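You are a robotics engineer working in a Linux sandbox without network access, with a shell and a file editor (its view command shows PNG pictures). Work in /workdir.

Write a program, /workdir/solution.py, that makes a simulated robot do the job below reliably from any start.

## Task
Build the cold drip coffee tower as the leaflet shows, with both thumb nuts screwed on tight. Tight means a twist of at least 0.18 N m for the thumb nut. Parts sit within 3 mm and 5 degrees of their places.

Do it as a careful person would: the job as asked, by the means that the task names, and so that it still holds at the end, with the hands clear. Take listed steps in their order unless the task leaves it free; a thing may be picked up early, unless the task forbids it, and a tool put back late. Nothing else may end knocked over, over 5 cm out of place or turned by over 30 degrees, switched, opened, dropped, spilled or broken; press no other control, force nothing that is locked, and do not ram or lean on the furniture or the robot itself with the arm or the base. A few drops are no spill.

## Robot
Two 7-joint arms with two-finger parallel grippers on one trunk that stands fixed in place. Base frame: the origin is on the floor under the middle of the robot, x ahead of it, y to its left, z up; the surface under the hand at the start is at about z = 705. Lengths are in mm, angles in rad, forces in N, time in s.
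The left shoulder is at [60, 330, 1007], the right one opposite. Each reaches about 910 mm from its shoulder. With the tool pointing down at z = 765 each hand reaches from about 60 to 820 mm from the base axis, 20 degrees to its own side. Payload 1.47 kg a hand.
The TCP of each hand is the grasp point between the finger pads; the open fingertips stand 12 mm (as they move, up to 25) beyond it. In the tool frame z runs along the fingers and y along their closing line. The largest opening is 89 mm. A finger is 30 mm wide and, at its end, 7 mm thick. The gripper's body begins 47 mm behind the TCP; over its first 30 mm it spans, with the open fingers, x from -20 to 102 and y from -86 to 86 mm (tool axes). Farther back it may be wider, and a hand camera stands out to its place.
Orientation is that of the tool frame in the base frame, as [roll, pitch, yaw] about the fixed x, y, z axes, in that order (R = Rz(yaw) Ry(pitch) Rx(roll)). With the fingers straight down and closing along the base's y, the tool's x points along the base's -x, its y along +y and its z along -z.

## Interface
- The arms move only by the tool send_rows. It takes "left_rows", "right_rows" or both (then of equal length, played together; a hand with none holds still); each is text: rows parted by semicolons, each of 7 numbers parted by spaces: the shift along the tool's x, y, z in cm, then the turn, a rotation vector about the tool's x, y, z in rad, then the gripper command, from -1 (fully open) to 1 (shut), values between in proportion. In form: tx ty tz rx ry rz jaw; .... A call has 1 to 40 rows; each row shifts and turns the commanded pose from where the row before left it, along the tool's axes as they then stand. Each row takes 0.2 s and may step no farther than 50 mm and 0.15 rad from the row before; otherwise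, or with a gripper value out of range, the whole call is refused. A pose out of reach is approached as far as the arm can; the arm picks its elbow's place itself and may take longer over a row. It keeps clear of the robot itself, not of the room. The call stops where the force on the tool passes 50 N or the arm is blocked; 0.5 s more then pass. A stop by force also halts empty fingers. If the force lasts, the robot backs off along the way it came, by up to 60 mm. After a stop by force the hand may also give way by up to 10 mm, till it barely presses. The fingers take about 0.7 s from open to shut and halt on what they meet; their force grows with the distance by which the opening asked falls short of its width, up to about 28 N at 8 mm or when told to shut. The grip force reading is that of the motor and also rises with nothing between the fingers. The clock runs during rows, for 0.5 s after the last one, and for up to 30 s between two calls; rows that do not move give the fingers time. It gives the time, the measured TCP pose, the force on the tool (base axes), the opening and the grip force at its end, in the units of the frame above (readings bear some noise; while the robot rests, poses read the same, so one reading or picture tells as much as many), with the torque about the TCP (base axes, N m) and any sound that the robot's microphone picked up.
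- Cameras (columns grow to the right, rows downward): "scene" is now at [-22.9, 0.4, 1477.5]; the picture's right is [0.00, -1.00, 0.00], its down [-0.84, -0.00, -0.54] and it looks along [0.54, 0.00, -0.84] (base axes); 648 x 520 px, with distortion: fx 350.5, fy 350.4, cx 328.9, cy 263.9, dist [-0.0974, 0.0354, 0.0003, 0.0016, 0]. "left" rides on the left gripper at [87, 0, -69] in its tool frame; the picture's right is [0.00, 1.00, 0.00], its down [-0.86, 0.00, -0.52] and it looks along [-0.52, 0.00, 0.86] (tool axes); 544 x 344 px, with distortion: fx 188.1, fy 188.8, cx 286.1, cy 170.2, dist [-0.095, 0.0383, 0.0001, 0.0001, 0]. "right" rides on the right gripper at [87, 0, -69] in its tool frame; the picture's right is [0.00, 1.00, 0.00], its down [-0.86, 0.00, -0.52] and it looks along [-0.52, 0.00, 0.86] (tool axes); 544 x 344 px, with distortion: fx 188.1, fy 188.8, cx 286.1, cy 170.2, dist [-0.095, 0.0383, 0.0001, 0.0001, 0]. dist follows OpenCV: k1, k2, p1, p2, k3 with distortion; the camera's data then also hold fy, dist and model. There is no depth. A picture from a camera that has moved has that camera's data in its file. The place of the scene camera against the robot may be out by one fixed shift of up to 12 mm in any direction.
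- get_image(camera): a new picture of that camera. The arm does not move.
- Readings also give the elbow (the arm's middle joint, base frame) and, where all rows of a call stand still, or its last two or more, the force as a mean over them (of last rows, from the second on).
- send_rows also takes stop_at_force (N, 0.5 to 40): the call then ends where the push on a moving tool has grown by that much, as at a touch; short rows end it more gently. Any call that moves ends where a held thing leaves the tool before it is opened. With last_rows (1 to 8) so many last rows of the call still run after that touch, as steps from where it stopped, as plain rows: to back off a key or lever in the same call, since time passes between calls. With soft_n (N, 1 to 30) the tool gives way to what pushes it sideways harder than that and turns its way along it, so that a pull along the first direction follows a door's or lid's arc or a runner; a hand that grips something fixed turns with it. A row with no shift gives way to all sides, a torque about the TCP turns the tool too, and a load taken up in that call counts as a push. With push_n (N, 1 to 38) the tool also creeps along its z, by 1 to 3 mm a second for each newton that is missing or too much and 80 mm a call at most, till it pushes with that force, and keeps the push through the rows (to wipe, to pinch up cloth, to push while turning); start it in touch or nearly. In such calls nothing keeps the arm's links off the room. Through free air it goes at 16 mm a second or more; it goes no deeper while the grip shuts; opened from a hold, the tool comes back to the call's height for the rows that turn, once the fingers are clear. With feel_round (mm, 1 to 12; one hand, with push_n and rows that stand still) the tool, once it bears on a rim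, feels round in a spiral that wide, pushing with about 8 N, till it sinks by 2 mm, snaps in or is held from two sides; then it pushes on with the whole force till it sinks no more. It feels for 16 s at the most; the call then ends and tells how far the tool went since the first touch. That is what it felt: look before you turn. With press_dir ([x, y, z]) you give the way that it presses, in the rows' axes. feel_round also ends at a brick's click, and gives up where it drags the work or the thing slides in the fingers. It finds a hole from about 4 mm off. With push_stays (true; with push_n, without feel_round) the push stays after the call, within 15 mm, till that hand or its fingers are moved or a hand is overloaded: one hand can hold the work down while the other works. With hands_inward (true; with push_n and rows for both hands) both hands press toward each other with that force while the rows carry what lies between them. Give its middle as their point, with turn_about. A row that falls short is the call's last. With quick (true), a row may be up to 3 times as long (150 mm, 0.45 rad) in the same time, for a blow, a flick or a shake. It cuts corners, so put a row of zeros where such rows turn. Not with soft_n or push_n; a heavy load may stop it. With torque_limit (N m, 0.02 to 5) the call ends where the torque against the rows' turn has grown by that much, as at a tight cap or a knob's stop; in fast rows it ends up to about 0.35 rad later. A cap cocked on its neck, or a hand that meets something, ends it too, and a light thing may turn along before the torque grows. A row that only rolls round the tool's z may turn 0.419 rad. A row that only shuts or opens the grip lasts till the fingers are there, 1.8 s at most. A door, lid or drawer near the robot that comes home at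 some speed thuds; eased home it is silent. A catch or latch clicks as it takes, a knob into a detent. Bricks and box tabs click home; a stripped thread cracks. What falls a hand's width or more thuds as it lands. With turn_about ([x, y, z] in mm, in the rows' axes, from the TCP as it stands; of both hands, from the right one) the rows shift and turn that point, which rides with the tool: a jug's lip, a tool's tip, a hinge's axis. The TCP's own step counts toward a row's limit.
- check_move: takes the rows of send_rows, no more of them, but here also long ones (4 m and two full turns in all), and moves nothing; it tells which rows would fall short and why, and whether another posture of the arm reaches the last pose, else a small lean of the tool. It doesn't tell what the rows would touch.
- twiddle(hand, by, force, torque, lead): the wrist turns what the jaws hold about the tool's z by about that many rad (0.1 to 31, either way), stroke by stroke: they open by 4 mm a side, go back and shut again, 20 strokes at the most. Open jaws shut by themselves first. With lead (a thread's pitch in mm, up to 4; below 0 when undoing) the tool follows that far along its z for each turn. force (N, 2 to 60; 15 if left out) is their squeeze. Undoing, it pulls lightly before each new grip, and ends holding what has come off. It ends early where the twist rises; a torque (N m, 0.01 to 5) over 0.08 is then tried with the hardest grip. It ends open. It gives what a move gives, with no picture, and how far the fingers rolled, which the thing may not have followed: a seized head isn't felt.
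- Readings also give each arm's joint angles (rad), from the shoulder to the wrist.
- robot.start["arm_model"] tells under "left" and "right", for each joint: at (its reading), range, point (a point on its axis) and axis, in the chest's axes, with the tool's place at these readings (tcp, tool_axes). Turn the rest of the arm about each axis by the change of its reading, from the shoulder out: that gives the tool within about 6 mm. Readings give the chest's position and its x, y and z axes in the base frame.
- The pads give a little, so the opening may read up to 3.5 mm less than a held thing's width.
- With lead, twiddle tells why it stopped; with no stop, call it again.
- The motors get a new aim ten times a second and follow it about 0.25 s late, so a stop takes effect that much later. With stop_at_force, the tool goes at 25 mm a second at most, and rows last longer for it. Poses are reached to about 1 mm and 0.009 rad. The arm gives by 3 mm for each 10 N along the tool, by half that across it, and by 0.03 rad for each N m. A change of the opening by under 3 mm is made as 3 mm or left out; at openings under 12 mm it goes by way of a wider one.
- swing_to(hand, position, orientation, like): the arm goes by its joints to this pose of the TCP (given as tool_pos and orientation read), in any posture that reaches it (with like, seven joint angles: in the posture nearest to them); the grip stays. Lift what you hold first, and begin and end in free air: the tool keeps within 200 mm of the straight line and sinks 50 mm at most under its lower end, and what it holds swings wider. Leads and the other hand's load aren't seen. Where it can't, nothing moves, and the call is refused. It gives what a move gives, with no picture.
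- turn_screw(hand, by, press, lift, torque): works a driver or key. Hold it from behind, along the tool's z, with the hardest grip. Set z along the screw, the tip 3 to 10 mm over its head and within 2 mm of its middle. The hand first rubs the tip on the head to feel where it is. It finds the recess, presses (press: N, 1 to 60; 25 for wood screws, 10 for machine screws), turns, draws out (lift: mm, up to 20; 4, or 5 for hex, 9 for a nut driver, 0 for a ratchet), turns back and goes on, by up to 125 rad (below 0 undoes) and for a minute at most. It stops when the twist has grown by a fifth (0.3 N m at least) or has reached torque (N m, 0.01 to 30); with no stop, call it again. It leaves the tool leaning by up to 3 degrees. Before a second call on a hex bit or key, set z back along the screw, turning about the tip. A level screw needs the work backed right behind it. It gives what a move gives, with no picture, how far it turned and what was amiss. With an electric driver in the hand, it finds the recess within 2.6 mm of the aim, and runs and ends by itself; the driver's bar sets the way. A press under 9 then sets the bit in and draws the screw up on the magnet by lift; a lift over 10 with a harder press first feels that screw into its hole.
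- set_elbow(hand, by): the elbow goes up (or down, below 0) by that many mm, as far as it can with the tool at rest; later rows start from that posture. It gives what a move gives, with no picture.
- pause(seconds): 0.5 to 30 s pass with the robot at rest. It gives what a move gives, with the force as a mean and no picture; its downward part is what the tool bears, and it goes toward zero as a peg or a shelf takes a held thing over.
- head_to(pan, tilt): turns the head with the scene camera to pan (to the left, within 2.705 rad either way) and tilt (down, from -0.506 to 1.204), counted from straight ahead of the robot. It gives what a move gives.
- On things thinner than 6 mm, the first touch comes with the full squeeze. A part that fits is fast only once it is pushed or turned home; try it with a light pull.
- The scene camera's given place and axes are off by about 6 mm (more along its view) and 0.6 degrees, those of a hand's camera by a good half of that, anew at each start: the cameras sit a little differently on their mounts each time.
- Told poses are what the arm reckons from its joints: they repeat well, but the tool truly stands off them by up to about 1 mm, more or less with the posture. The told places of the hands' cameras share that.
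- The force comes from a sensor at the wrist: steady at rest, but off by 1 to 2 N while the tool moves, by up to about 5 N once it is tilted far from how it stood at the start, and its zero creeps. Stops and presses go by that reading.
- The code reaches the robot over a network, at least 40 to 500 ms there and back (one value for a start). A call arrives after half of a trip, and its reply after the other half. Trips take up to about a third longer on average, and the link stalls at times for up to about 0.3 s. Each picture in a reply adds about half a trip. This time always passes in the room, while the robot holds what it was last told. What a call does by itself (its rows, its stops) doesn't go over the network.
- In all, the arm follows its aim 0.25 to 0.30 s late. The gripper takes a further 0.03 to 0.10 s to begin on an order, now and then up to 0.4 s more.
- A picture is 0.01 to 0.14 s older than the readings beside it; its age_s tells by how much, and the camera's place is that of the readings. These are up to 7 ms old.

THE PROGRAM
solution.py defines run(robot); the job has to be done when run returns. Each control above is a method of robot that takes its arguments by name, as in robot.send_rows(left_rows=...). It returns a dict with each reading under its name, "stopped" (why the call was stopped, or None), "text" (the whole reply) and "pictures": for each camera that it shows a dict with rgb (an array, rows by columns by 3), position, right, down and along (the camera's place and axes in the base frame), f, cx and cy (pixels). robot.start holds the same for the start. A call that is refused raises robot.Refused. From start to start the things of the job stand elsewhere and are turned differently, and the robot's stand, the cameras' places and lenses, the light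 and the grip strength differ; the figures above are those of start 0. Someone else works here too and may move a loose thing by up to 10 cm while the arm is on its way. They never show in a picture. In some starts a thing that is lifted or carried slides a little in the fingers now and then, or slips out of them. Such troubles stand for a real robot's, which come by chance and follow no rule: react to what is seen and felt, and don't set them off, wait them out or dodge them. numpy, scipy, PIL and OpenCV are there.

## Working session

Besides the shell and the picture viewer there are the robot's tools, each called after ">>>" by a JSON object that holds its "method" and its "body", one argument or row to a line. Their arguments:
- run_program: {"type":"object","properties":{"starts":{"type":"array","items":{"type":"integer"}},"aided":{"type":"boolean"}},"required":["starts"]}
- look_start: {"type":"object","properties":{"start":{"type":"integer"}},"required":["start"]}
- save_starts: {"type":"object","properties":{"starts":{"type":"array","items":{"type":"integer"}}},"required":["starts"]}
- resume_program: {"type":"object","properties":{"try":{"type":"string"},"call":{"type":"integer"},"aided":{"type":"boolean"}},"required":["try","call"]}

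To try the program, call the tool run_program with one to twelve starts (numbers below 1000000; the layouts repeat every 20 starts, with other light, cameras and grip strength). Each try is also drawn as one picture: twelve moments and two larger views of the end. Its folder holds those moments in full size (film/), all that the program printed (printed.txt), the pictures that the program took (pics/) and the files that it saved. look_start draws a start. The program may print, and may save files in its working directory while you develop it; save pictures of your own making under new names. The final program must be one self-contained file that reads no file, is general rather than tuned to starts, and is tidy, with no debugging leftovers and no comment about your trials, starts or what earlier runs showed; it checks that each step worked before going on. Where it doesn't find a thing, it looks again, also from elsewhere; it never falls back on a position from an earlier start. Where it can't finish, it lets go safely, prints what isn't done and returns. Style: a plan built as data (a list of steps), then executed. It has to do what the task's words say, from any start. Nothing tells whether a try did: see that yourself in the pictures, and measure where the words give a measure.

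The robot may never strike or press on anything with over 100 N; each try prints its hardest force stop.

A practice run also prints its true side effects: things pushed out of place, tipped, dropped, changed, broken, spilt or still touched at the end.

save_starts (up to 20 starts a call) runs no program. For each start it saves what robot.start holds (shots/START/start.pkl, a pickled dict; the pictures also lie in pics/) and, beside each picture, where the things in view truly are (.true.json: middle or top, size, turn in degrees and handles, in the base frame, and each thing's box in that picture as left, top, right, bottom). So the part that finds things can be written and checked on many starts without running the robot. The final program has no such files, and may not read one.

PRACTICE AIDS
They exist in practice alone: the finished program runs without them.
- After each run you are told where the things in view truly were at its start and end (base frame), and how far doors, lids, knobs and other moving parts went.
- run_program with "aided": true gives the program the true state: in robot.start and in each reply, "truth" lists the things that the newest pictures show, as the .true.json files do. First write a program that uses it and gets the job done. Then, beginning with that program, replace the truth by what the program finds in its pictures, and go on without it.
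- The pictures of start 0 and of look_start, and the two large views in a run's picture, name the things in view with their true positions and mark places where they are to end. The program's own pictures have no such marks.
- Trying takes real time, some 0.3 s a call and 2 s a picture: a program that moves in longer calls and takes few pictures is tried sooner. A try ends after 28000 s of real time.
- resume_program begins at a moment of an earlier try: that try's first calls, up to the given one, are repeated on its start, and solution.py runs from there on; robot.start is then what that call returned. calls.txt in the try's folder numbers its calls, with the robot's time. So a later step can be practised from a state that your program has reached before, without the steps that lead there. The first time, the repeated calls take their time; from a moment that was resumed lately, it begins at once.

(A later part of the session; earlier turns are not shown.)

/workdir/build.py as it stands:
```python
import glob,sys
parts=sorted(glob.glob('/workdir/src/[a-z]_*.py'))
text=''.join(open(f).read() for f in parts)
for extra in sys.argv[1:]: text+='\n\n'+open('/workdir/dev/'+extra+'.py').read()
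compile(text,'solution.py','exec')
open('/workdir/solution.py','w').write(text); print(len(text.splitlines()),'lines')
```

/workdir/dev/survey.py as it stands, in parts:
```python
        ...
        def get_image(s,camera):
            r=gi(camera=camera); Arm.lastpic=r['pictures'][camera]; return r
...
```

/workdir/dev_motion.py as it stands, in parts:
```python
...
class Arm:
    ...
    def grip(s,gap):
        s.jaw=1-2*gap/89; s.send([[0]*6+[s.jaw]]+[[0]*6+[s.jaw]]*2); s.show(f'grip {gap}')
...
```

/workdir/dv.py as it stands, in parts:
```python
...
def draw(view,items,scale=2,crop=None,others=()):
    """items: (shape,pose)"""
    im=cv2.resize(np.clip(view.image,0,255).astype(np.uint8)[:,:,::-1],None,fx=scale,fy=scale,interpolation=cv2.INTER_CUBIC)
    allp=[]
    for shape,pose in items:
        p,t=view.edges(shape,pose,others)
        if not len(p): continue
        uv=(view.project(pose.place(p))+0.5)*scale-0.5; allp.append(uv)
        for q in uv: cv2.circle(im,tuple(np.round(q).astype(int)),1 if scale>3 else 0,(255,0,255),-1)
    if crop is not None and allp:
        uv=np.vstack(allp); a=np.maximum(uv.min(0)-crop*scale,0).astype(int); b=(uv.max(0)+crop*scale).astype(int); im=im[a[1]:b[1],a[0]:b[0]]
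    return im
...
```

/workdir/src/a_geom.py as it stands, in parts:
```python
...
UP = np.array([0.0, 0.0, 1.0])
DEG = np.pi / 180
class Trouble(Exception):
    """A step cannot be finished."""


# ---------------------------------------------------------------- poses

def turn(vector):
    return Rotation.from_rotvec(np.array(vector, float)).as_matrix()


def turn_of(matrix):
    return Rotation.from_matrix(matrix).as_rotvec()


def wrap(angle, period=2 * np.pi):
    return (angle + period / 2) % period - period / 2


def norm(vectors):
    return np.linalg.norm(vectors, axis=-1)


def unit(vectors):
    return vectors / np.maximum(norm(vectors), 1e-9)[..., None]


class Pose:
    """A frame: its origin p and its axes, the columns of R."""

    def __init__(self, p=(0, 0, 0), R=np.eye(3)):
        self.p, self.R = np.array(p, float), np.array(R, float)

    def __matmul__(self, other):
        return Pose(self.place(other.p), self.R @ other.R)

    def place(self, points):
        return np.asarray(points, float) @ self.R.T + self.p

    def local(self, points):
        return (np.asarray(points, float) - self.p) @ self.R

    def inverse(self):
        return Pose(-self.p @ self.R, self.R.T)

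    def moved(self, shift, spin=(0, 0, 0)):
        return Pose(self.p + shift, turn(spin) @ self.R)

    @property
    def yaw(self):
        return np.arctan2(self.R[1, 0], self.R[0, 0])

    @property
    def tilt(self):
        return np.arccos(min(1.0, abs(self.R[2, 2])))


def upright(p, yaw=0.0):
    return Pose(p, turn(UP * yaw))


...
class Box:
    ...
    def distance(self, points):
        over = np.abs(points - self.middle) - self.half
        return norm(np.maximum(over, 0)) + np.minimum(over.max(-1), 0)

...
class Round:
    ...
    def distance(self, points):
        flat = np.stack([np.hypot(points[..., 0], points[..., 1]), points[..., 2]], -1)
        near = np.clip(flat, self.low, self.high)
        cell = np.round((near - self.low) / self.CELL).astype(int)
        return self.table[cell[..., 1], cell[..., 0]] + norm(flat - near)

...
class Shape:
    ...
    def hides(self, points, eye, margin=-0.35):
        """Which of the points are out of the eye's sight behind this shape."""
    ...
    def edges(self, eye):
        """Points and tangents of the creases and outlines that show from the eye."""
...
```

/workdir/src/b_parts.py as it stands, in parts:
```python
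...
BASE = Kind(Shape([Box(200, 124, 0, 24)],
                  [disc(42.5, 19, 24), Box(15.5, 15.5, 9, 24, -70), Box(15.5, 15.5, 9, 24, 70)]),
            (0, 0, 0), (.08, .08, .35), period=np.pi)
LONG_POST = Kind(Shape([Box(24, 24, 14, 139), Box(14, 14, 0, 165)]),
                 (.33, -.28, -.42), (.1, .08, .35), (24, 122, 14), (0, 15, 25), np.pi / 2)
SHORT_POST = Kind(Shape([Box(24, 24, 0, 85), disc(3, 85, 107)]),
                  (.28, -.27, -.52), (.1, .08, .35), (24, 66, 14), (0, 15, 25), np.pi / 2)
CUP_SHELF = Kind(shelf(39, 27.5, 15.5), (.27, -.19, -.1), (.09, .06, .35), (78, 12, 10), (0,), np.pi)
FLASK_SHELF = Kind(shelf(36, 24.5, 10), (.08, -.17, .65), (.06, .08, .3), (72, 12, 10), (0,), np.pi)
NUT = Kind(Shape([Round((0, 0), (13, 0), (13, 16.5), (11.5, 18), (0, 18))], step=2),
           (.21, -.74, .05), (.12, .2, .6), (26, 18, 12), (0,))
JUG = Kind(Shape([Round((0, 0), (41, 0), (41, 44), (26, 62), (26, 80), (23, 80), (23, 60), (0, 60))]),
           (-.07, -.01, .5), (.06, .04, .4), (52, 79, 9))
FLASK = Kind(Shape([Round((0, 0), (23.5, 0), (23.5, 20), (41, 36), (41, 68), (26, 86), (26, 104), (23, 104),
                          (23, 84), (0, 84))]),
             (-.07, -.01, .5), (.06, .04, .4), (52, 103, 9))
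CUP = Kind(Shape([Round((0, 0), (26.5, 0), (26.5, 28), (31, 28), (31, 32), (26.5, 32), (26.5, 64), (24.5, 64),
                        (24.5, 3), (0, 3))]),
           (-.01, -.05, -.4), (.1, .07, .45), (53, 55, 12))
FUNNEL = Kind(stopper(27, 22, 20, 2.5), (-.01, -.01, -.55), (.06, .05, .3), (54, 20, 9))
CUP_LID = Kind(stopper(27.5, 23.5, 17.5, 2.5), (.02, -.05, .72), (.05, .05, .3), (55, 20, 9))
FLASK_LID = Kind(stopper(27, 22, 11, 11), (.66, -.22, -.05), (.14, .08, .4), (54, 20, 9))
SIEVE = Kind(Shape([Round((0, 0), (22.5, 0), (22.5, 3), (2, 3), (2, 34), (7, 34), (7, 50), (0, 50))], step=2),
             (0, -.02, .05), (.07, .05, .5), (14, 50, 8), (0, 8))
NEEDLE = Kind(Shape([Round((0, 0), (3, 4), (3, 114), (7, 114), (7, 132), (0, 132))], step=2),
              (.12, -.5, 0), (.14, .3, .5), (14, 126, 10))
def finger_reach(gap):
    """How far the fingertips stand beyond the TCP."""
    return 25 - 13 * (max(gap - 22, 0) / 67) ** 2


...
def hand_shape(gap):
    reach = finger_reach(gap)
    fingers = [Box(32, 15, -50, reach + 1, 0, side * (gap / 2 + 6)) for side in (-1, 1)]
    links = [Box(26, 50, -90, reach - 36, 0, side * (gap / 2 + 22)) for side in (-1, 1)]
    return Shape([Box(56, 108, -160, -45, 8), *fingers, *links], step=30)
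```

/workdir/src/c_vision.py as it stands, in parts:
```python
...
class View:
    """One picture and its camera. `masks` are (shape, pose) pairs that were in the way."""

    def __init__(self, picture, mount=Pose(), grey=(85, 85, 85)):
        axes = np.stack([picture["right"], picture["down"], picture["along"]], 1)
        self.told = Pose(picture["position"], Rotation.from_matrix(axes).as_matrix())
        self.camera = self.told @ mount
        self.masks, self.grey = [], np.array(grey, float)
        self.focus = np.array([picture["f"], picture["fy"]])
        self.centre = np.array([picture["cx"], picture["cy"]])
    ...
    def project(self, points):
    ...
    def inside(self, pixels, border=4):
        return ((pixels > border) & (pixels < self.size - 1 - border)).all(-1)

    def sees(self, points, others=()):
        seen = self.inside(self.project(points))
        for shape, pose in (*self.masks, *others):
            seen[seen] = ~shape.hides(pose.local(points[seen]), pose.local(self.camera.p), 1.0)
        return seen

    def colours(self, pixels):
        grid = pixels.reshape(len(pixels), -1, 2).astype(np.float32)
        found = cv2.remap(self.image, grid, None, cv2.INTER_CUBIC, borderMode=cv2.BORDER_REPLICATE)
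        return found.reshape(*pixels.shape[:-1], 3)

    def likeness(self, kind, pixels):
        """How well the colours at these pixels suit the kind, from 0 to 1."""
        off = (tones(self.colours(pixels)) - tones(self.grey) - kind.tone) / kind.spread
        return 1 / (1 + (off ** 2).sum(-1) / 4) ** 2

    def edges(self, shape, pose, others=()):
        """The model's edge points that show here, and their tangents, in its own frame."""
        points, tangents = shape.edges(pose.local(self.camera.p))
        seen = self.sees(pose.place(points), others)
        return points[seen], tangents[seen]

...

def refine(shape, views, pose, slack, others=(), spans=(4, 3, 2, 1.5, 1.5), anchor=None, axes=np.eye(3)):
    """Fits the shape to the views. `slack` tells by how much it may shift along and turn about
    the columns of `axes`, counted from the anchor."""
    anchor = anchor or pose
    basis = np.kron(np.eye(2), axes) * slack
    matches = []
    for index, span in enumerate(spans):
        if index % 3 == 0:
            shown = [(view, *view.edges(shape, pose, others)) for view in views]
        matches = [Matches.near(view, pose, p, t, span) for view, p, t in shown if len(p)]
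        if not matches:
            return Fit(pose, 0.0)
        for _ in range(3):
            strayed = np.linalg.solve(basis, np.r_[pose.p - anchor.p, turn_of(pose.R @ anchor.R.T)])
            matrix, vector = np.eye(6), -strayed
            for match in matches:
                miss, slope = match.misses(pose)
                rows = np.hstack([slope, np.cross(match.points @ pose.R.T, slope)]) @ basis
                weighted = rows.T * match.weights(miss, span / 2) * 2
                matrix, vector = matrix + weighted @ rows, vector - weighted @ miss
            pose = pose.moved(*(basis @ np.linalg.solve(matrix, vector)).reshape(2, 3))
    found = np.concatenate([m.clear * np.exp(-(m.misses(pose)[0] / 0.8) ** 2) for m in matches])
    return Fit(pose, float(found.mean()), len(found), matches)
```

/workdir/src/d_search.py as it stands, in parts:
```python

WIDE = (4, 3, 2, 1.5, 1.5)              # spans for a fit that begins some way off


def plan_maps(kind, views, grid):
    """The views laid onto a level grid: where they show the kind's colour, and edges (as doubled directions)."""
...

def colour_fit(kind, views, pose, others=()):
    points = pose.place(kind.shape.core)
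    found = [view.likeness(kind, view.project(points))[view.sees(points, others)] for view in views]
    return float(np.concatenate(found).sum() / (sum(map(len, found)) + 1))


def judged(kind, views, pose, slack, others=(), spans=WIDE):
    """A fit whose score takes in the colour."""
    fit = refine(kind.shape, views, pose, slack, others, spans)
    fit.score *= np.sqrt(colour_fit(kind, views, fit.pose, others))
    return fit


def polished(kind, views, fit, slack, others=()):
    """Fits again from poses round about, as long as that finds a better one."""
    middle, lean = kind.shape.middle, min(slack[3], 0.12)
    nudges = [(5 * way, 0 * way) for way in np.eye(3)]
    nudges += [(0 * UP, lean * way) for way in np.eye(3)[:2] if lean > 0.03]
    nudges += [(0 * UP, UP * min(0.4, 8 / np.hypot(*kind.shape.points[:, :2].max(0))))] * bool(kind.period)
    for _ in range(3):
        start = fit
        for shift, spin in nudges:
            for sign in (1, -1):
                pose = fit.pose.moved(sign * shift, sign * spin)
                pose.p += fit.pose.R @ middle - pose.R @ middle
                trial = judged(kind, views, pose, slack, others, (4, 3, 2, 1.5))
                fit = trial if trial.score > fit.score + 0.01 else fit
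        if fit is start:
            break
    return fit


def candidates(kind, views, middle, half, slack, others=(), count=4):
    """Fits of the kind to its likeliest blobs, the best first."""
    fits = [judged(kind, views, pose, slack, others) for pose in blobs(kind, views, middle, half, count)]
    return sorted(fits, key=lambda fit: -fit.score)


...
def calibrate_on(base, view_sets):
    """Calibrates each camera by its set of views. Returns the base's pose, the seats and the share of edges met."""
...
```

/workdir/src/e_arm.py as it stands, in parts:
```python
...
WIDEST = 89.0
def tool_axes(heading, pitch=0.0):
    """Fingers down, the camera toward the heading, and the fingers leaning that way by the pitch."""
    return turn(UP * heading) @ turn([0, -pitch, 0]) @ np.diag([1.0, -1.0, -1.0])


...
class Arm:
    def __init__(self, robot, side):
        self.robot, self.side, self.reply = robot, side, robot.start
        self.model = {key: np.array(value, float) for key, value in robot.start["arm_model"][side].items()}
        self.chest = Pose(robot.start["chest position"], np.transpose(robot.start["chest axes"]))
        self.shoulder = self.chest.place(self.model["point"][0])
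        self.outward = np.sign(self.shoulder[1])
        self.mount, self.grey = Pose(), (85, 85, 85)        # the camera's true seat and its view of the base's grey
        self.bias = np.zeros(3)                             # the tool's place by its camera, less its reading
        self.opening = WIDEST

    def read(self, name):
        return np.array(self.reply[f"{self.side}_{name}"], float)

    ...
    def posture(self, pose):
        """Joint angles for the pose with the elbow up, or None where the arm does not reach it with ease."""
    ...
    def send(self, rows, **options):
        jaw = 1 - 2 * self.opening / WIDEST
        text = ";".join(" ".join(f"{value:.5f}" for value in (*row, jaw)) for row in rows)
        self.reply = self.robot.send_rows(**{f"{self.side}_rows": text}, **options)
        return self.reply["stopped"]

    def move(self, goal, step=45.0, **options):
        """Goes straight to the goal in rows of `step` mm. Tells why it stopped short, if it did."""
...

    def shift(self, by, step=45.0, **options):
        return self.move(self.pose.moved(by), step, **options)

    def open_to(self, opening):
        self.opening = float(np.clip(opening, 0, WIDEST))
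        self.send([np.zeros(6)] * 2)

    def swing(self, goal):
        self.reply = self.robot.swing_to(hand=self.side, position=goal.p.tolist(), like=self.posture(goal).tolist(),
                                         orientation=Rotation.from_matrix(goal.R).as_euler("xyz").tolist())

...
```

```bash
cd /workdir; python3 - <<'E'
s=open('src/c_vision.py').read()
s=s.replace('''    def sees(self, points, others=()):
        seen = self.inside(self.project(points))
        for shape, pose in (*self.masks, *others):
            seen[seen] = ~shape.hides(pose.local(points[seen]), pose.local(self.camera.p), 1.0)
        return seen
''','''    def sees(self, points, shape, pose):
        """Which of these points of a shape (own frame) are in the picture and behind nothing else."""
        points = pose.place(points)
        seen = self.inside(self.project(points))
        for other, there in self.masks:
            if other is not shape or norm(there.place(shape.middle) - pose.place(shape.middle)) > 25:
                seen[seen] = ~other.hides(there.local(points[seen]), there.local(self.camera.p), 1.0)
        return seen
''').replace("def edges(self, shape, pose, others=()):","def edges(self, shape, pose):").replace("seen = self.sees(pose.place(points), others)","seen = self.sees(points, shape, pose)")
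s=s.replace("def refine(shape, views, pose, slack, others=(), spans=(4, 3, 2, 1.5, 1.5), anchor=None, axes=np.eye(3)):","def refine(shape, views, pose, slack, spans=(4, 3, 2, 1.5, 1.5), anchor=None, axes=np.eye(3)):").replace("view.edges(shape, pose, others)","view.edges(shape, pose)")
s=s.replace("`masks` are (shape, pose) pairs that were in the way.","`masks` are the (shape, pose) pairs of what stood there.")
open('src/c_vision.py','w').write(s)
s=open('src/d_search.py').read()
s=s.replace('''WIDE = (4, 3, 2, 1.5, 1.5)              # spans for a fit that begins some way off


''','')
s=s.replace('''def colour_fit(kind, views, pose, others=()):
    points = pose.place(kind.shape.core)
    found = [view.likeness(kind, view.project(points))[view.sees(points, others)] for view in views]
''','''def colour_fit(kind, views, pose):
    core = kind.shape.core
    found = [view.likeness(kind, view.project(pose.place(core)))[view.sees(core, kind.shape, pose)] for view in views]
''')
s=s.replace("def judged(kind, views, pose, slack, others=(), spans=WIDE):","def judged(kind, views, pose, slack, **options):").replace("fit = refine(kind.shape, views, pose, slack, others, spans)","fit = refine(kind.shape, views, pose, slack, **options)")
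s=s.replace("colour_fit(kind, views, fit.pose, others)","colour_fit(kind, views, fit.pose)").replace("def polished(kind, views, fit, slack, others=()):","def polished(kind, views, fit, slack, **options):")
s=s.replace("judged(kind, views, pose, slack, others, (4, 3, 2, 1.5))","judged(kind, views, pose, slack, **options)").replace("def candidates(kind, views, middle, half, slack, others=(), count=4):","def candidates(kind, views, middle, half, slack, count=4):").replace("judged(kind, views, pose, slack, others) for","judged(kind, views, pose, slack) for")
open('src/d_search.py','w').write(s)
s=open('dv.py').read()
s=s.replace("view.edges(shape,pose,others)","view.edges(shape,pose)")
open('dv.py','w').write(s)
E
grep -n "WIDE\|others" src/*.py
cat > src/f_bench.py <<'E'


# ---------------------------------------------------------------- the bench

TABLE = 705.0       # about; the base tells it exactly
FOUND = 0.22        # the score from which a fit counts
# Views of the base for calibration: heading, pitch (degrees), and the TCP from the base's foot (ahead, outward, up).
BASE_VIEWS = [(0, 25, (-50, 30, 250)), (0, 0, (-70, 100, 200)), (-80, 0, (-30, 30, 200)), (0, 0, (-60, 0, 300)),
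              (0, 10, (-10, -70, 200)), (80, 0, (-20, 10, 210)), (0, 20, (-20, 0, 150))]
# Views of the parts on either side, likewise, and those for a second search.
SIDE_VIEWS = [(0, 25, (-50, 210, 245)), (0, 25, (-70, 400, 255)), (0, 25, (-140, 300, 270))]
MORE_VIEWS = [(0, 10, (-120, 100, 300)), (0, 10, (-100, 330, 300)), (0, 30, (-20, 300, 330))]


@dataclass(eq=False)
class Part:
    name: str
    kind: Kind
    pose: Pose = None
    views: list = field(default_factory=list)       # the latest views of it at this place
    placed: bool = False

    @property
    def middle(self):
        return self.pose.place(self.kind.shape.middle)

    @property
    def top(self):
        return self.pose.place(self.kind.shape.points)[:, 2].max()

    @property
    def slack(self):
        """How far a fit of it may stray where it lies loose."""
        return [8, 8, 4, .15, .15, .2] if self.kind.period == np.pi else [8, 8, 1.5, .02, .02, .2]


class Bench:
    """The arms, the parts and what is known of where they are."""

    def __init__(self, robot, parts):
        self.robot, self.arms = robot, [Arm(robot, "left"), Arm(robot, "right")]
        self.base = Part("tower base", BASE, placed=True)
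        self.parts = {part.name: part for part in (self.base, *parts)}
        self.active = None

    def known(self, but=()):
        return [part for part in self.parts.values() if part.pose and part not in but]

    def look(self, arm):
        view = arm.look()
        if arm.holds:
            arm.holds.pose = arm.pose @ arm.held
        view.masks += [(part.kind.shape, part.pose) for part in self.known()]
        return view

    # ---- getting about

    def home(self, arm):
        middle = self.base.pose.p[1] if self.base.pose else 0.0
        return Pose([380, middle + arm.outward * 400, 1090], tool_axes(0, 10 * DEG))

    def use(self, arm):
        """Sends the other arm out of the way."""
        other, self.active = self.active, arm
        if other not in (arm, None):
            self.travel(other, self.home(other))
            other.swing(self.home(other))

    def travel(self, arm, goal):
        """Up, across above all that stands near the way, and down."""
        start, way = arm.pose, (goal.p - arm.pose.p)[:2]
        hang = 30.0
        if arm.holds:
            hang = max(hang, *(tool.p[2] - (tool @ arm.held).place(arm.holds.kind.shape.points)[:, 2].min() for tool in (start, goal)))
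        height = TABLE + 60
        for part in self.known([arm.holds]):
            offset = (part.middle - start.p)[:2]
            if norm(offset - way * np.clip(offset @ way / max(way @ way, 1), 0, 1)) < 150:
                height = max(height, part.top + 18)
        height += hang
        stations = [Pose((*start.p[:2], height), start.R)] * bool(start.p[2] < height - 3)
        stations += [Pose((*goal.p[:2], height), goal.R)] * bool(goal.p[2] < height - 3)
        for station in (*stations, goal):
            arm.go(station)

    def clearance(self, tool, gap, but):
        """The room between the hand and the parts."""
        hand = hand_shape(round(gap))
        corners, room = tool.place(hand.points), 100.0
        for part in self.known(but):
            if norm(part.middle - tool.place(hand.middle)) < hand.reach + part.kind.shape.reach + 20:
                room = min(room, part.kind.shape.distance(part.pose.local(corners)).min(),
                           hand.distance(tool.local(part.pose.place(part.kind.shape.points))).min())
        return room

    # ---- the first survey

    def spot_base(self):
        for head in (None, (0.0, 1.0), (0.3, 0.85), (-0.3, 0.85)):
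            if head:
                self.robot.head_to(pan=head[0], tilt=head[1])
            view = View(self.robot.get_image(camera="scene")["pictures"]["scene"])
            fits = candidates(BASE, [view], (500, 0, TABLE + 5), (230, 320), [10, 10, 8, .01, .01, .1], count=6)
            if fits and fits[0].score > 0.3:
                return upright((*fits[0].pose.p[:2], TABLE), fits[0].pose.yaw)
        raise Trouble("the tower base is not to be seen")

    def views_from(self, arm, stations):
        self.use(arm)
        views = []
        for heading, pitch, (ahead, outward, up) in stations:
            place = self.base.pose.p + [ahead, outward * arm.outward, up]
            place[0] = max(place[0], 300)
            self.travel(arm, Pose(place, tool_axes(heading * DEG, pitch * DEG)))
            views.append(arm.look())
        return views

    def survey(self):
        """Calibrates both hand cameras on the base and finds all parts."""
        for arm in self.arms:
            arm.swing(self.home(arm))
        for _ in range(3):
            self.base.pose = self.spot_base()
            view_sets = [self.views_from(arm, BASE_VIEWS + SIDE_VIEWS) for arm in self.arms]
            pose, mounts, share = calibrate_on(self.base.pose, [views[:len(BASE_VIEWS)] for views in view_sets])
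            if share > 0.85:
                break
            self.use(None)
        else:
            raise Trouble("the hand cameras could not be calibrated")
        self.base.pose = pose
        top = np.array([(x, y, 24) for x in (-88, -55, 55, 88) for y in (-45, -25, 25, 45)])
        for arm, views, arm.mount in zip(self.arms, view_sets, mounts):
            for view in views:
                view.camera = view.told @ arm.mount
            arm.grey = np.median(np.vstack([view.colours(view.project(pose.place(top)))[view.sees(top, BASE.shape, pose)]
                                            for view in views]), 0)
            for view in views:
                view.grey = arm.grey
        self.identify([views[len(BASE_VIEWS):] for views in view_sets])
        if len(self.known()) < len(self.parts):
            self.identify([self.views_from(arm, MORE_VIEWS) for arm in self.arms])

    def free(self, part, pose):
        """Whether the part may be at this pose: on the table or a tray, and not where another one is."""
        points = pose.place(part.kind.shape.core)
        return (-6 < pose.place(part.kind.shape.points)[:, 2].min() - self.base.pose.p[2] < 18 and
                all((other.kind.shape.distance(other.pose.local(points)) < 0).mean() < 0.15
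                    and norm(other.middle - pose.place(part.kind.shape.middle)) > 20 for other in self.known([part])))

    def search(self, part, views, middle, half, count=3):
        floor = self.base.pose.p[2] + (10 if part.kind.period == np.pi else 4)
        fits = candidates(part.kind, views, (*middle[:2], floor), half, part.slack, count)
        return [polished(part.kind, views, fit, part.slack) if part.kind.period == np.pi and fit.score > 0.12 else fit for fit in fits]

    def identify(self, view_sets):
        """Gives each missing part the best fit of its kind that no other part has taken."""
        missing = [part for part in self.parts.values() if not part.pose]
        offers = []
        for arm, views in zip(self.arms, view_sets):
            for part in {part.kind: part for part in missing}.values():
                middle = (460, self.base.pose.p[1] + arm.outward * 270)
                offers += [(fit, part.kind, views) for fit in self.search(part, views, middle, (280, 280), count=4)]
        for fit, kind, views in sorted(offers, key=lambda offer: -offer[0].score):
            part = next((part for part in missing if part.kind is kind and not part.pose), None)
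            if part and fit.score > FOUND + 0.05 and self.free(part, fit.pose):
                part.pose, part.views = fit.pose, list(views)
        for view in sum(view_sets, []):
            view.masks += [(part.kind.shape, part.pose) for part in self.known()]

    # ---- keeping track

    def track(self, part, view):
        """Brings a loose part's pose up to date. Tells whether it is still where it was."""
        fit = judged(part.kind, [view], part.pose, part.slack)
        for other in self.search(part, [view], part.middle, (115, 115), count=2):
            if norm(other.pose.p - fit.pose.p) > 6 and other.score > fit.score * 1.2 and self.free(part, other.pose):
                fit = other
        if fit.score < FOUND or norm(fit.pose.place(part.kind.shape.middle) - part.middle) > 7:
            part.views = []
            part.pose = fit.pose if fit.score >= FOUND else part.pose
            return False
        part.views = part.views[-4:] + [view]
        part.pose = refine(part.kind.shape, part.views, part.pose, part.slack).pose
        return True

    def find_again(self, arm, part, near):
        """Looks for a part about a place from three sides, and then all over the table."""
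        part.pose, views = None, []
        for ahead, aside in ((-30, 70), (-30, -70), (-90, 0)):
            place = np.array([max(near[0] + ahead, 300), near[1] + aside, TABLE + 240])
            self.travel(arm, Pose(place, tool_axes(0, 20 * DEG)))
            views.append(self.look(arm))
        fits = [fit for fit in self.search(part, views, near, (160, 160), count=5) if self.free(part, fit.pose)]
        if fits and fits[0].score > FOUND + 0.05:
            part.pose, part.views = fits[0].pose, views
        for stations in (SIDE_VIEWS, MORE_VIEWS):
            if not part.pose:
                self.identify([self.views_from(arm, stations) for arm in self.arms])
        if not part.pose:
            raise Trouble(f"the {part.name} is not to be found")
E
python3 - <<'E'
s=open('/workdir/src/e_arm.py').read()
s=s.replace('''    @property
    def home(self):
        return Pose([400, self.outward * 380, 1080], tool_axes(0, 15 * DEG))

''','')
s=s.replace('''        self.opening = WIDEST
''','''        self.opening = WIDEST
        self.holds, self.held = None, Pose()                # the part in the fingers and its pose in the tool frame
''')
s=s.replace('''        return self.reply["stopped"]
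''','''        if self.holds and (self.gap < self.holds.kind.grip[0] - 5 or "left the tool" in (self.reply["stopped"] or "")):
            raise Slipped(f"the {self.holds.name} slipped out of the fingers")
        return self.reply["stopped"]
''')
s=s.replace('''    def shift(self, by''','''    def go(self, goal, step=45.0):
        """A move through what should be free air."""
        stopped = self.move(goal, step)
        if stopped:
            raise Setback(f"the {self.side} arm stopped on its way: {stopped}")

    def shift(self, by''')
open('/workdir/src/e_arm.py','w').write(s)
s=open('/workdir/src/a_geom.py').read()
s=s.replace('''    """A step cannot be finished."""
''','''    """A step cannot be finished."""


class Setback(Trouble):
    """A step has to be begun again."""


class Slipped(Setback):
    """The part has left the fingers."""
''')
open('/workdir/src/a_geom.py','w').write(s)
E
cat > src/g_job.py <<'E'


# ---------------------------------------------------------------- the job

@dataclass
class Step:
    name: str
    kind: Kind
    onto: tuple             # the part that takes it, or the two that it spans
    seat: tuple             # where its underside ends, in their frame
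    depth: float            # how far it goes in or on
    ending: str = "seat"    # "seat", "drop" (the fingers cannot follow it all the way) or "screw"


PLAN = [
    Step("drip jug", JUG, ("tower base",), (0, 0, 19), 5),
    Step("jug funnel", FUNNEL, ("drip jug",), (0, 0, 73), 7),
    Step("first long post", LONG_POST, ("tower base",), (-70, 0, 10), 14),
    Step("second long post", LONG_POST, ("tower base",), (70, 0, 10), 14),
    Step("cup shelf", CUP_SHELF, ("first long post", "second long post"), (0, 0, 139), 26),
    Step("grounds cup", CUP, ("cup shelf",), (0, 0, -16), 28),
    Step("sieve disc", SIEVE, ("grounds cup",), (0, 0, 3), 61, "drop"),
    Step("cup lid", CUP_LID, ("grounds cup",), (0, 0, 57), 7),
    Step("first short post", SHORT_POST, ("first long post",), (0, 0, 151), 14),
    Step("second short post", SHORT_POST, ("second long post",), (0, 0, 151), 14),
    Step("flask shelf", FLASK_SHELF, ("first short post", "second short post"), (0, 0, 85), 22),
    Step("first thumb nut", NUT, ("first short post",), (0, 0, 97), 10, "screw"),
    Step("second thumb nut", NUT, ("second short post",), (0, 0, 97), 10, "screw"),
    Step("water flask", FLASK, ("flask shelf",), (0, 0, -9), 21),
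    Step("valve needle", NEEDLE, ("water flask",), (0, 0, 0), 104),
    Step("flask lid", FLASK_LID, ("water flask",), (0, 0, 97), 36),
]


def grasp_of(kind, pitch):
    """The tool's pose in the frame of the part that it grips."""
    width, height, past = kind.grip
    axes = tool_axes(0, pitch * DEG)
    return Pose(UP * height - axes[:, 2] * (finger_reach(width) - past), axes)


class Builder(Bench):
    def __init__(self, robot):
        super().__init__(robot, [Part(step.name, step.kind) for step in PLAN])

    def seat_of(self, step):
        hosts = [self.parts[name].pose for name in step.onto]
        places = [host.place(step.seat) for host in hosts]
        across = places[-1] - places[0]
        return upright(np.mean(places, 0), np.arctan2(across[1], across[0]) if len(hosts) > 1 else hosts[0].yaw)

    # ---- choosing a hand and a grasp

    def stance(self, arm, part, pose, pitch, rise):
        """Of the turns of this pose that leave the part the same, the one that the arm takes it best in; and its cost."""
        best, period = (np.inf, None), part.kind.period or 15 * DEG
        way = pose.p - arm.shoulder
        for spin in np.arange(0, 2 * np.pi - 0.01, period):
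            turned = pose @ upright((0, 0, 0), spin)
            tool = turned @ grasp_of(part.kind, pitch)
            cost = abs(turned.yaw - 0.6 * np.arctan2(way[1], way[0])) * 3
            if abs(turned.yaw) > 125 * DEG or cost >= best[0]:
                continue
            room = min(self.clearance(tool.moved(UP * up), part.kind.grip[0] + 14, [part] + self.beneath(pose))
                       for up in (0, 25, 50, 80))
            cost += max(0.0, 16 - room) if room > 0 else np.inf
            if cost < best[0] and all(arm.posture(tool.moved(UP * up)) is not None for up in (0, rise)):
                best = cost, turned
        return best

    def beneath(self, pose):
        """The parts of the tower that stand on this pose's axis: the hand is meant to come close to them."""
        return [part for part in self.known() if part.placed and norm((part.pose.p - pose.p)[:2]) < 10]

    def choose(self, part, seat, depth, arms):
        """The arm, the lean of its hand, and the part's pose as it is taken and as it is put."""
        options = []
        for arm in arms:
            for rank, pitch in enumerate(part.kind.pitches):
                cost, taken = self.stance(arm, part, part.pose, pitch, 60)
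                more, put = self.stance(arm, part, seat, pitch, depth + 25) if taken else (np.inf, None)
                if put:
                    options.append((cost + more + 3 * rank + norm(part.pose.p - arm.shoulder) / 50, arm, pitch, taken, put))
        return min(options, key=lambda option: option[0])[1:] if options else None

    # ---- picking up

    def pick(self, arm, part, pitch):
        width, grasp = part.kind.grip[0], grasp_of(part.kind, pitch)
        over = part.kind.shape.height - part.kind.grip[1] + 28
        self.use(arm)
        for up in (over + 70, over, 0):
            goal = (part.pose @ grasp).moved(UP * up)
            if up > over:
                self.travel(arm, goal)
                arm.open_to(width + 16)
            elif arm.move(goal, 5, stop_at_force=6) and arm.pose.p[2] > goal.p[2] + 3:
                arm.shift(UP * 40)
                raise Setback(f"the hand met something on its way to the {part.name}")
            near, turned = part.middle, part.pose
            if not self.track(part, self.look(arm)):
                arm.shift(UP * (over + 20 - min(up, over)))
                self.find_again(arm, part, near)
                raise Setback(f"the {part.name} was not where it had been")
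            if not part.kind.period:
                part.pose = part.pose.moved(0, UP * wrap(turned.yaw - part.pose.yaw))
        arm.open_to(0)
        if abs(arm.gap - width) > 3.5:
            arm.open_to(width + 16)
            arm.shift(UP * (over + 20))
            raise Setback(f"the fingers did not close on the {part.name}")
        arm.holds, arm.held = part, self.squared(part.kind, arm.pose.inverse() @ part.pose)
        arm.go(arm.pose.moved(UP * 25), 8)

    @staticmethod
    def squared(kind, held):
        """The pose in the tool frame after the closing pads have set the part square and midway between them."""
        pads = held.R[:, 1] if kind.period == np.pi / 2 else unit(np.array([0, -1, 0]) + held.R[1, 2] * held.R[:, 2])
        spin = np.cross(pads, [0, -1, 0])
        squared = held.moved(0, spin)
        squared.p += held.place(UP * kind.grip[1]) * [1, 0, 1] - squared.place(UP * kind.grip[1])
        return squared

    def see_held(self, arm, view):
        """Measures how the part sits in the fingers."""
        part, tool = arm.holds, arm.pose
        slack = [2, 0.7, 1, .006, .02, .04 if part.kind.period == np.pi else .01]
        fit = judged(part.kind, [view], tool @ arm.held, slack, axes=tool.R)
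        arm.held, part.pose = tool.inverse() @ fit.pose, fit.pose
        return fit

    # ---- putting in place

    def see_hosts(self, step, view):
        for name in step.onto:
            host = self.parts[name]
            host.views = host.views[-2:] + [view]
            host.pose = refine(host.kind.shape, host.views, host.pose, [2, 2, .3, .003, .003, .02], spans=(3, 2, 1.5, 1.5)).pose

    def aim(self, arm, step, yaw, up):
        """The tool's pose that holds the part upright, `up` above its seat."""
        seat = self.seat_of(step)
        yaw = yaw + (wrap(seat.yaw - yaw, step.kind.period) if step.kind.period else 0)
        return upright(seat.p + UP * up, yaw) @ arm.held.inverse()

    def line_up(self, arm, target):
        """Shifts the held part's underside to the target, as nearly as the arm's steps allow."""
        for _ in range(3):
            miss = target - (arm.pose @ arm.held).p
            if abs(miss[:2]).max() < 0.6 and abs(miss[2]) < 1.5:
                break
            arm.shift(np.round(miss))

    def bring(self, arm, step, yaw):
        back = -np.array([np.cos(yaw), np.sin(yaw), 0]) * (0 if step.kind.period else 70)
        self.travel(arm, self.aim(arm, step, yaw, step.depth + 45).moved(back))
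        for up in (step.depth + 20, step.depth + 8):
            view = self.look(arm)
            self.see_held(arm, view)
            self.see_hosts(step, view)
            goal = self.aim(arm, step, yaw, up)
            arm.go(Pose((*goal.p[:2], max(arm.pose.p[2], goal.p[2])), goal.R))
            arm.go(arm.pose.moved(UP * (goal.p[2] - arm.pose.p[2])), 15)
        view = self.look(arm)
        self.see_held(arm, view)
        self.see_hosts(step, view)

    def height_over(self, arm, seat):
        return (arm.pose @ arm.held).p[2] - seat.p[2]

    def lower(self, arm, seat, to, step, force=3):
        return arm.shift(UP * (to - self.height_over(arm, seat)), step, stop_at_force=force)

    def insert(self, arm, step):
        seat = self.seat_of(step)
        end = {"seat": -2.5, "drop": 9, "screw": -2.5}[step.ending]
        for dx, dy in ((0, 0), (1, 0), (-1, 0), (0, 1), (0, -1), (1, 1), (-1, -1), (1, -1), (-1, 1)):
            self.line_up(arm, seat.p + [dx, dy, step.depth + 3])
            if not self.lower(arm, seat, max(step.depth - 4, end), 1.0):
                if step.depth - 4 > end + 8:
                    self.lower(arm, seat, end + 7, 3.0, 5)
                self.lower(arm, seat, end, 1.0)
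            if self.height_over(arm, seat) < end + 4.5 or step.ending == "screw":
                return
            arm.shift(UP * (step.depth + 3 - self.height_over(arm, seat)), 8)
        raise Trouble(f"the {step.name} does not go into its place")

    def release(self, arm, spare=10):
        part, arm.holds = arm.holds, None
        part.pose, part.views = arm.pose @ arm.held, []
        arm.open_to(part.kind.grip[0] + spare)
        arm.go(arm.pose.moved(UP * 45), 10)

    def screw(self, arm):
        for _ in range(4):
            arm.reply = self.robot.twiddle(hand=arm.side, by=31, force=15, torque=0.25, lead=1.0)
            if "twist" in arm.reply["text"]:
                break

    def carry_out(self, step):
        part = self.parts[step.name]
        arm, pitch, part.pose, put = self.choose(part, self.seat_of(step), step.depth, self.arms)
        self.pick(arm, part, pitch)
        self.bring(arm, step, put.yaw)
        self.insert(arm, step)
        if step.ending == "screw":
            self.screw(arm)
        self.release(arm, 4 if step.ending == "drop" else 10)
        part.pose, part.placed = upright((*part.pose.p[:2], self.seat_of(step).p[2]), part.pose.yaw), True
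        arm.open_to(WIDEST)
        view = self.look(arm)
        part.pose, part.views = judged(part.kind, [view], part.pose, [2, 2, .5, .005, .005, .05]).pose, [view]

    def perform(self, step):
        for _ in range(4):
            try:
                return self.carry_out(step)
            except Setback as setback:
                print(f"{setback}; trying again")
                if isinstance(setback, Slipped):
                    raise
        raise Trouble(f"the {step.name} could not be put in place")


def run(robot):
    builder = Builder(robot)
    builder.survey()
    for step in PLAN:
        builder.perform(step)
    builder.use(None)
E
cat > dev/trace.py <<'E'
# ---- development trace
import pickle, traceback, sys, time
np.set_printoptions(precision=1, suppress=True, linewidth=200)
LOG = {'views': [], 'states': {}, 'fits': []}
OUT = []
def say(*a): OUT.append(' '.join(str(x) for x in a))
def pp(P): return f'{P.p} y{P.yaw/DEG:.1f} t{P.R[:2,2]/DEG}'
class Spy:
    def __init__(s, robot): s.r = robot; s.n = 0; s.start = robot.start; s.Refused = robot.Refused; s.pic = None
    def __getattr__(s, k):
        f = getattr(s.r, k)
        def call(**kw):
            r = f(**kw); s.n += 1
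            if k == 'get_image': s.pic = r['pictures'][kw['camera']]; s.truth = r.get('truth'); return r
            side = kw.get('hand') or ('left' if 'left_rows' in kw else 'right')
            g = lambda n: np.array(r[side + '_' + n])
            opt = {a: b for a, b in kw.items() if 'rows' not in a and a not in ('like', 'orientation', 'position', 'hand')}
            say(f'   {s.n} {k[:4]} {side[0]} {g("tool_pos")} F{g("wrist_force")} T{g("ft_torque")*1000} gap {g("finger_gap")} j6 {g("joint angles")[5]:.1f} el {g("elbow")[2]:.0f}', opt or '', r['stopped'] or '', r.get('sound') or '')
            if k == 'twiddle' or 'thud' in r['text'] or 'click' in r['text']: say('      TEXT', ' | '.join(l for l in r['text'].splitlines() if not l.startswith(('left', 'right', 'chest', 'head', 'clock'))))
            return r
        return call
def wrapm(cls, name, before=None, after=None):
    f = getattr(cls, name)
    def g(*a, **k):
        c = before(*a, **k) if before else None
        r = f(*a, **k)
        if after: after(r, c, *a, **k)
        return r
    setattr(cls, name, g)
def _look(v, c, b, arm):
    v.n = b.robot.n
    LOG['views'].append(dict(n=v.n, pic=b.robot.pic, side=arm.side, tool=(arm.pose.p, arm.pose.R), gap=arm.gap, mount=(arm.mount.p, arm.mount.R), grey=arm.grey,
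                             holds=arm.holds and arm.holds.name, parts={p.name: (p.pose.p, p.pose.R) for p in b.known()}, truth=b.robot.truth))
    say(f'   {v.n} look')
wrapm(Bench, 'look', after=_look)
SC = []
_j = judged
def judged(*a, **k):
    f = _j(*a, **k); SC.append(round(f.score, 2)); return f
wrapm(Bench, 'track', lambda b, p, v: (SC.clear(), p.pose)[1], lambda r, c, b, p, v: say('  track', p.name, r, 'moved', p.pose.p - c.p, pp(p.pose), SC[:4]))
wrapm(Builder, 'see_held', lambda b, a, v: (SC.clear(), a.pose @ a.held)[1], lambda r, c, b, a, v: say('  held d', a.holds.pose.p - c.p, turn_of(a.holds.pose.R @ c.R.T) / DEG, 'is', pp(a.holds.pose), SC[:3]))
wrapm(Builder, 'see_hosts', lambda b, s, v: b.seat_of(s), lambda r, c, b, s, v: say('  seat d', b.seat_of(s).p - c.p, pp(b.seat_of(s)), [pp(b.parts[n].pose) for n in s.onto] if len(s.onto) > 1 else ''))
wrapm(Builder, 'line_up', after=lambda r, c, b, a, t: say('  lined up, off', (a.pose @ a.held).p - t))
wrapm(Builder, 'lower', after=lambda r, c, b, a, s, *x, **k: say('  lowered to', round(b.height_over(a, s), 1), 'for', x[0], 'STOP' if r else ''))
wrapm(Builder, 'choose', after=lambda r, c, b, p, *x: say('  choose', r and (r[0].side, r[1], round(r[2].yaw / DEG), round(r[3].yaw / DEG))))
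def _state(b, step):
    LOG['states'][step.name] = dict(n=b.robot.n, active=b.active and b.active.side, arms=[dict(mount=(a.mount.p.tolist(), a.mount.R.tolist()), grey=list(map(float, a.grey)), opening=a.opening) for a in b.arms],
                                    parts={p.name: (p.pose.p.tolist(), p.pose.R.tolist(), p.placed) for p in b.known()})
    say(f'== {step.name} at call {b.robot.n}'); return len(OUT), time.time(), b.robot.n
def _done(r, c, b, step):
    p = b.parts[step.name]; say('  placed', pp(p.pose), 'off', p.pose.p - b.seat_of(step).p, SC[-1:])
    part = OUT[c[0]:]
    print(f'{step.name}: call {c[2]}, {sum("lined up" in l for l in part)} line-ups,', [l.split()[2] for l in part if 'lowered' in l][-1:], 'off', p.pose.p - b.seat_of(step).p, SC[-1:])
wrapm(Builder, 'perform', _state, _done)
wrapm(Bench, 'survey', after=lambda r, c, b: [say('  found', p.name, pp(p.pose)) for p in b.known()])
_run = run
RESUME = None
def run(robot):
    spy = Spy(robot)
    try:
        if RESUME:
            name, st, model = RESUME; spy.n = st['n']; spy.start = {**model, **robot.start}
            def restore(b):
                for a, d in zip(b.arms, st['arms']):
                    a.mount, a.grey, a.opening = Pose(*d['mount']), d['grey'], d['opening']; a.send([np.zeros(6)])
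                    if a.side == st['active']: b.active = a
                for k, (p, R, placed) in st['parts'].items(): b.parts[k].pose, b.parts[k].placed = Pose(p, R), placed
            Bench.survey = restore
            i = [s.name for s in PLAN].index(name); perform = Builder.perform
            Builder.perform = lambda b, s: perform(b, s) if PLAN.index(s) >= i else None
        LOG['model'] = {k: robot.start.get(k) for k in ('arm_model', 'chest position', 'chest axes')}
        _run(spy)
    except Exception:
        print(traceback.format_exc()[-700:])
    finally:
        open('trace.txt', 'w').write('\n'.join(OUT) + '\n'); pickle.dump(LOG, open('log.pkl', 'wb'))
E
python3 build.py trace
```

```text
src/e_arm.py:6:WIDEST = 89.0
src/e_arm.py:31:        self.opening = WIDEST
src/e_arm.py:76:        jaw = 1 - 2 * self.opening / WIDEST
src/e_arm.py:99:        self.opening = float(np.clip(opening, 0, WIDEST))
1166 lines
```

>>> {"method": "run_program", "body": {
  "starts": [1],
  "aided": true
}}

```text
start 1: the program ran to its end; ended at 334 s after 172 calls; force stops 0; side effects: none; picture: runs/011_start1/film.png
truly, at the start (base frame, mm): tower base middle [460.0, 27.0, 717.0], turned -91.0 degrees; long post middle [534.0, -184.0, 792.0], turned -97.0 degrees; short post middle [516.0, -323.0, 762.0], turned -97.0 degrees; long post middle [525.0, -253.0, 792.0], turned -97.0 degrees; short post middle [507.0, -392.0, 762.0], turned -97.0 degrees; drip jug middle [540.0, 193.0, 749.0], turned -90.0 degrees; jug funnel middle [357.0, 200.0, 719.0], turned -90.0 degrees; cup shelf middle [364.0, -228.0, 723.0], turned -97.0 degrees; grounds cup middle [544.0, 295.0, 741.0], turned -90.0 degrees; sieve disc middle [447.0, 345.0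, 734.0], turned -90.0 degrees; cup lid middle [357.0, 295.0, 719.0], turned -90.0 degrees; flask shelf middle [446.0, -238.0, 723.0], turned -97.0 degrees; water flask middle [540.0, 397.0, 761.0], turned -90.0 degrees; valve needle middle [449.0, 246.0, 775.0], turned -90.0 degrees; flask lid middle [357.0, 390.0, 719.0], turned -90.0 degrees; thumb nut middle [344.0, -366.0, 718.0], turned -97.0 degrees
truly, at the end (base frame, mm): tower base middle [460.0, 27.0, 717.0], turned -91.0 degrees; long post middle [461.0, 97.0, 797.0], turned -1.0 degrees; short post middle [516.0, -323.0, 762.0], turned -97.0 degrees; long post middle [458.0, -43.0, 797.0], turned -91.0 degrees; short post middle [507.0, -392.0, 762.0], turned -97.0 degrees; drip jug middle [461.0, 27.0, 763.0], turned -105.0 degrees; jug funnel middle [461.0, 27.0, 806.0], turned -118.0 degrees; cup shelf middle [364.0, -228.0, 723.0], turned -97.0 degrees; grounds cup middle [544.0, 295.0, 741.0], turned -90.0 degrees; sieve disc middle [447.0, 345.0, 734.0], turned -90.0 degrees; cup lid middle [357.0, 295.0, 719.0], turned -90.0 degrees; flask shelf middle [446.0, -238.0, 723.0], turned -97.0 degrees; water flask middle [540.0, 397.0, 761.0], turned -90.0 degrees; valve needle middle [449.0, 246.0, 775.0], turned -90.0 degrees; flask lid middle [357.0, 390.0, 719.0], turned -90.0 degrees; thumb nut middle [344.0, -366.0, 718.0], turned -97.0 degrees
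drip jug: call 45, 1 line-ups, ['-0.4'] off [ 0.4 -0.5 -0.2] [np.float64(0.65)]
jug funnel: call 73, 1 line-ups, ['-0.8'] off [ 0.5  0.1 -0.5] [np.float64(0.49)]
first long post: call 101, 3 line-ups, ['0.2'] off [-0.7 -0.1 -0.3] [np.float64(0.5)]
second long post: call 136, 3 line-ups, ['-0.9'] off [-0.3  0.  -0.7] [np.float64(0.55)]
Traceback (most recent call last):
  File "solution.py", line 1162, in run
    _run(spy)
    ~~~~^^^^^
  File "solution.py", line 1087, in run
    builder.perform(step)
    ~~~~~~~~~~~~~~~^^^^^^
  File "solution.py", line 1116, in g
    r = f(*a, **k)
  File "solution.py", line 1075, in perform
    return self.carry_out(step)
           ~~~~~~~~~~~~~~^^^^^^
  File "solution.py", line 1060, in carry_out
    arm, pitch, part.pose, put = self.choose(part, self.seat_of(step), step.depth, self.arms)
    ^^^^^^^^^^^^^^^^^^^^^^^^^^
TypeError: cannot unpack non-iterable NoneType object
```

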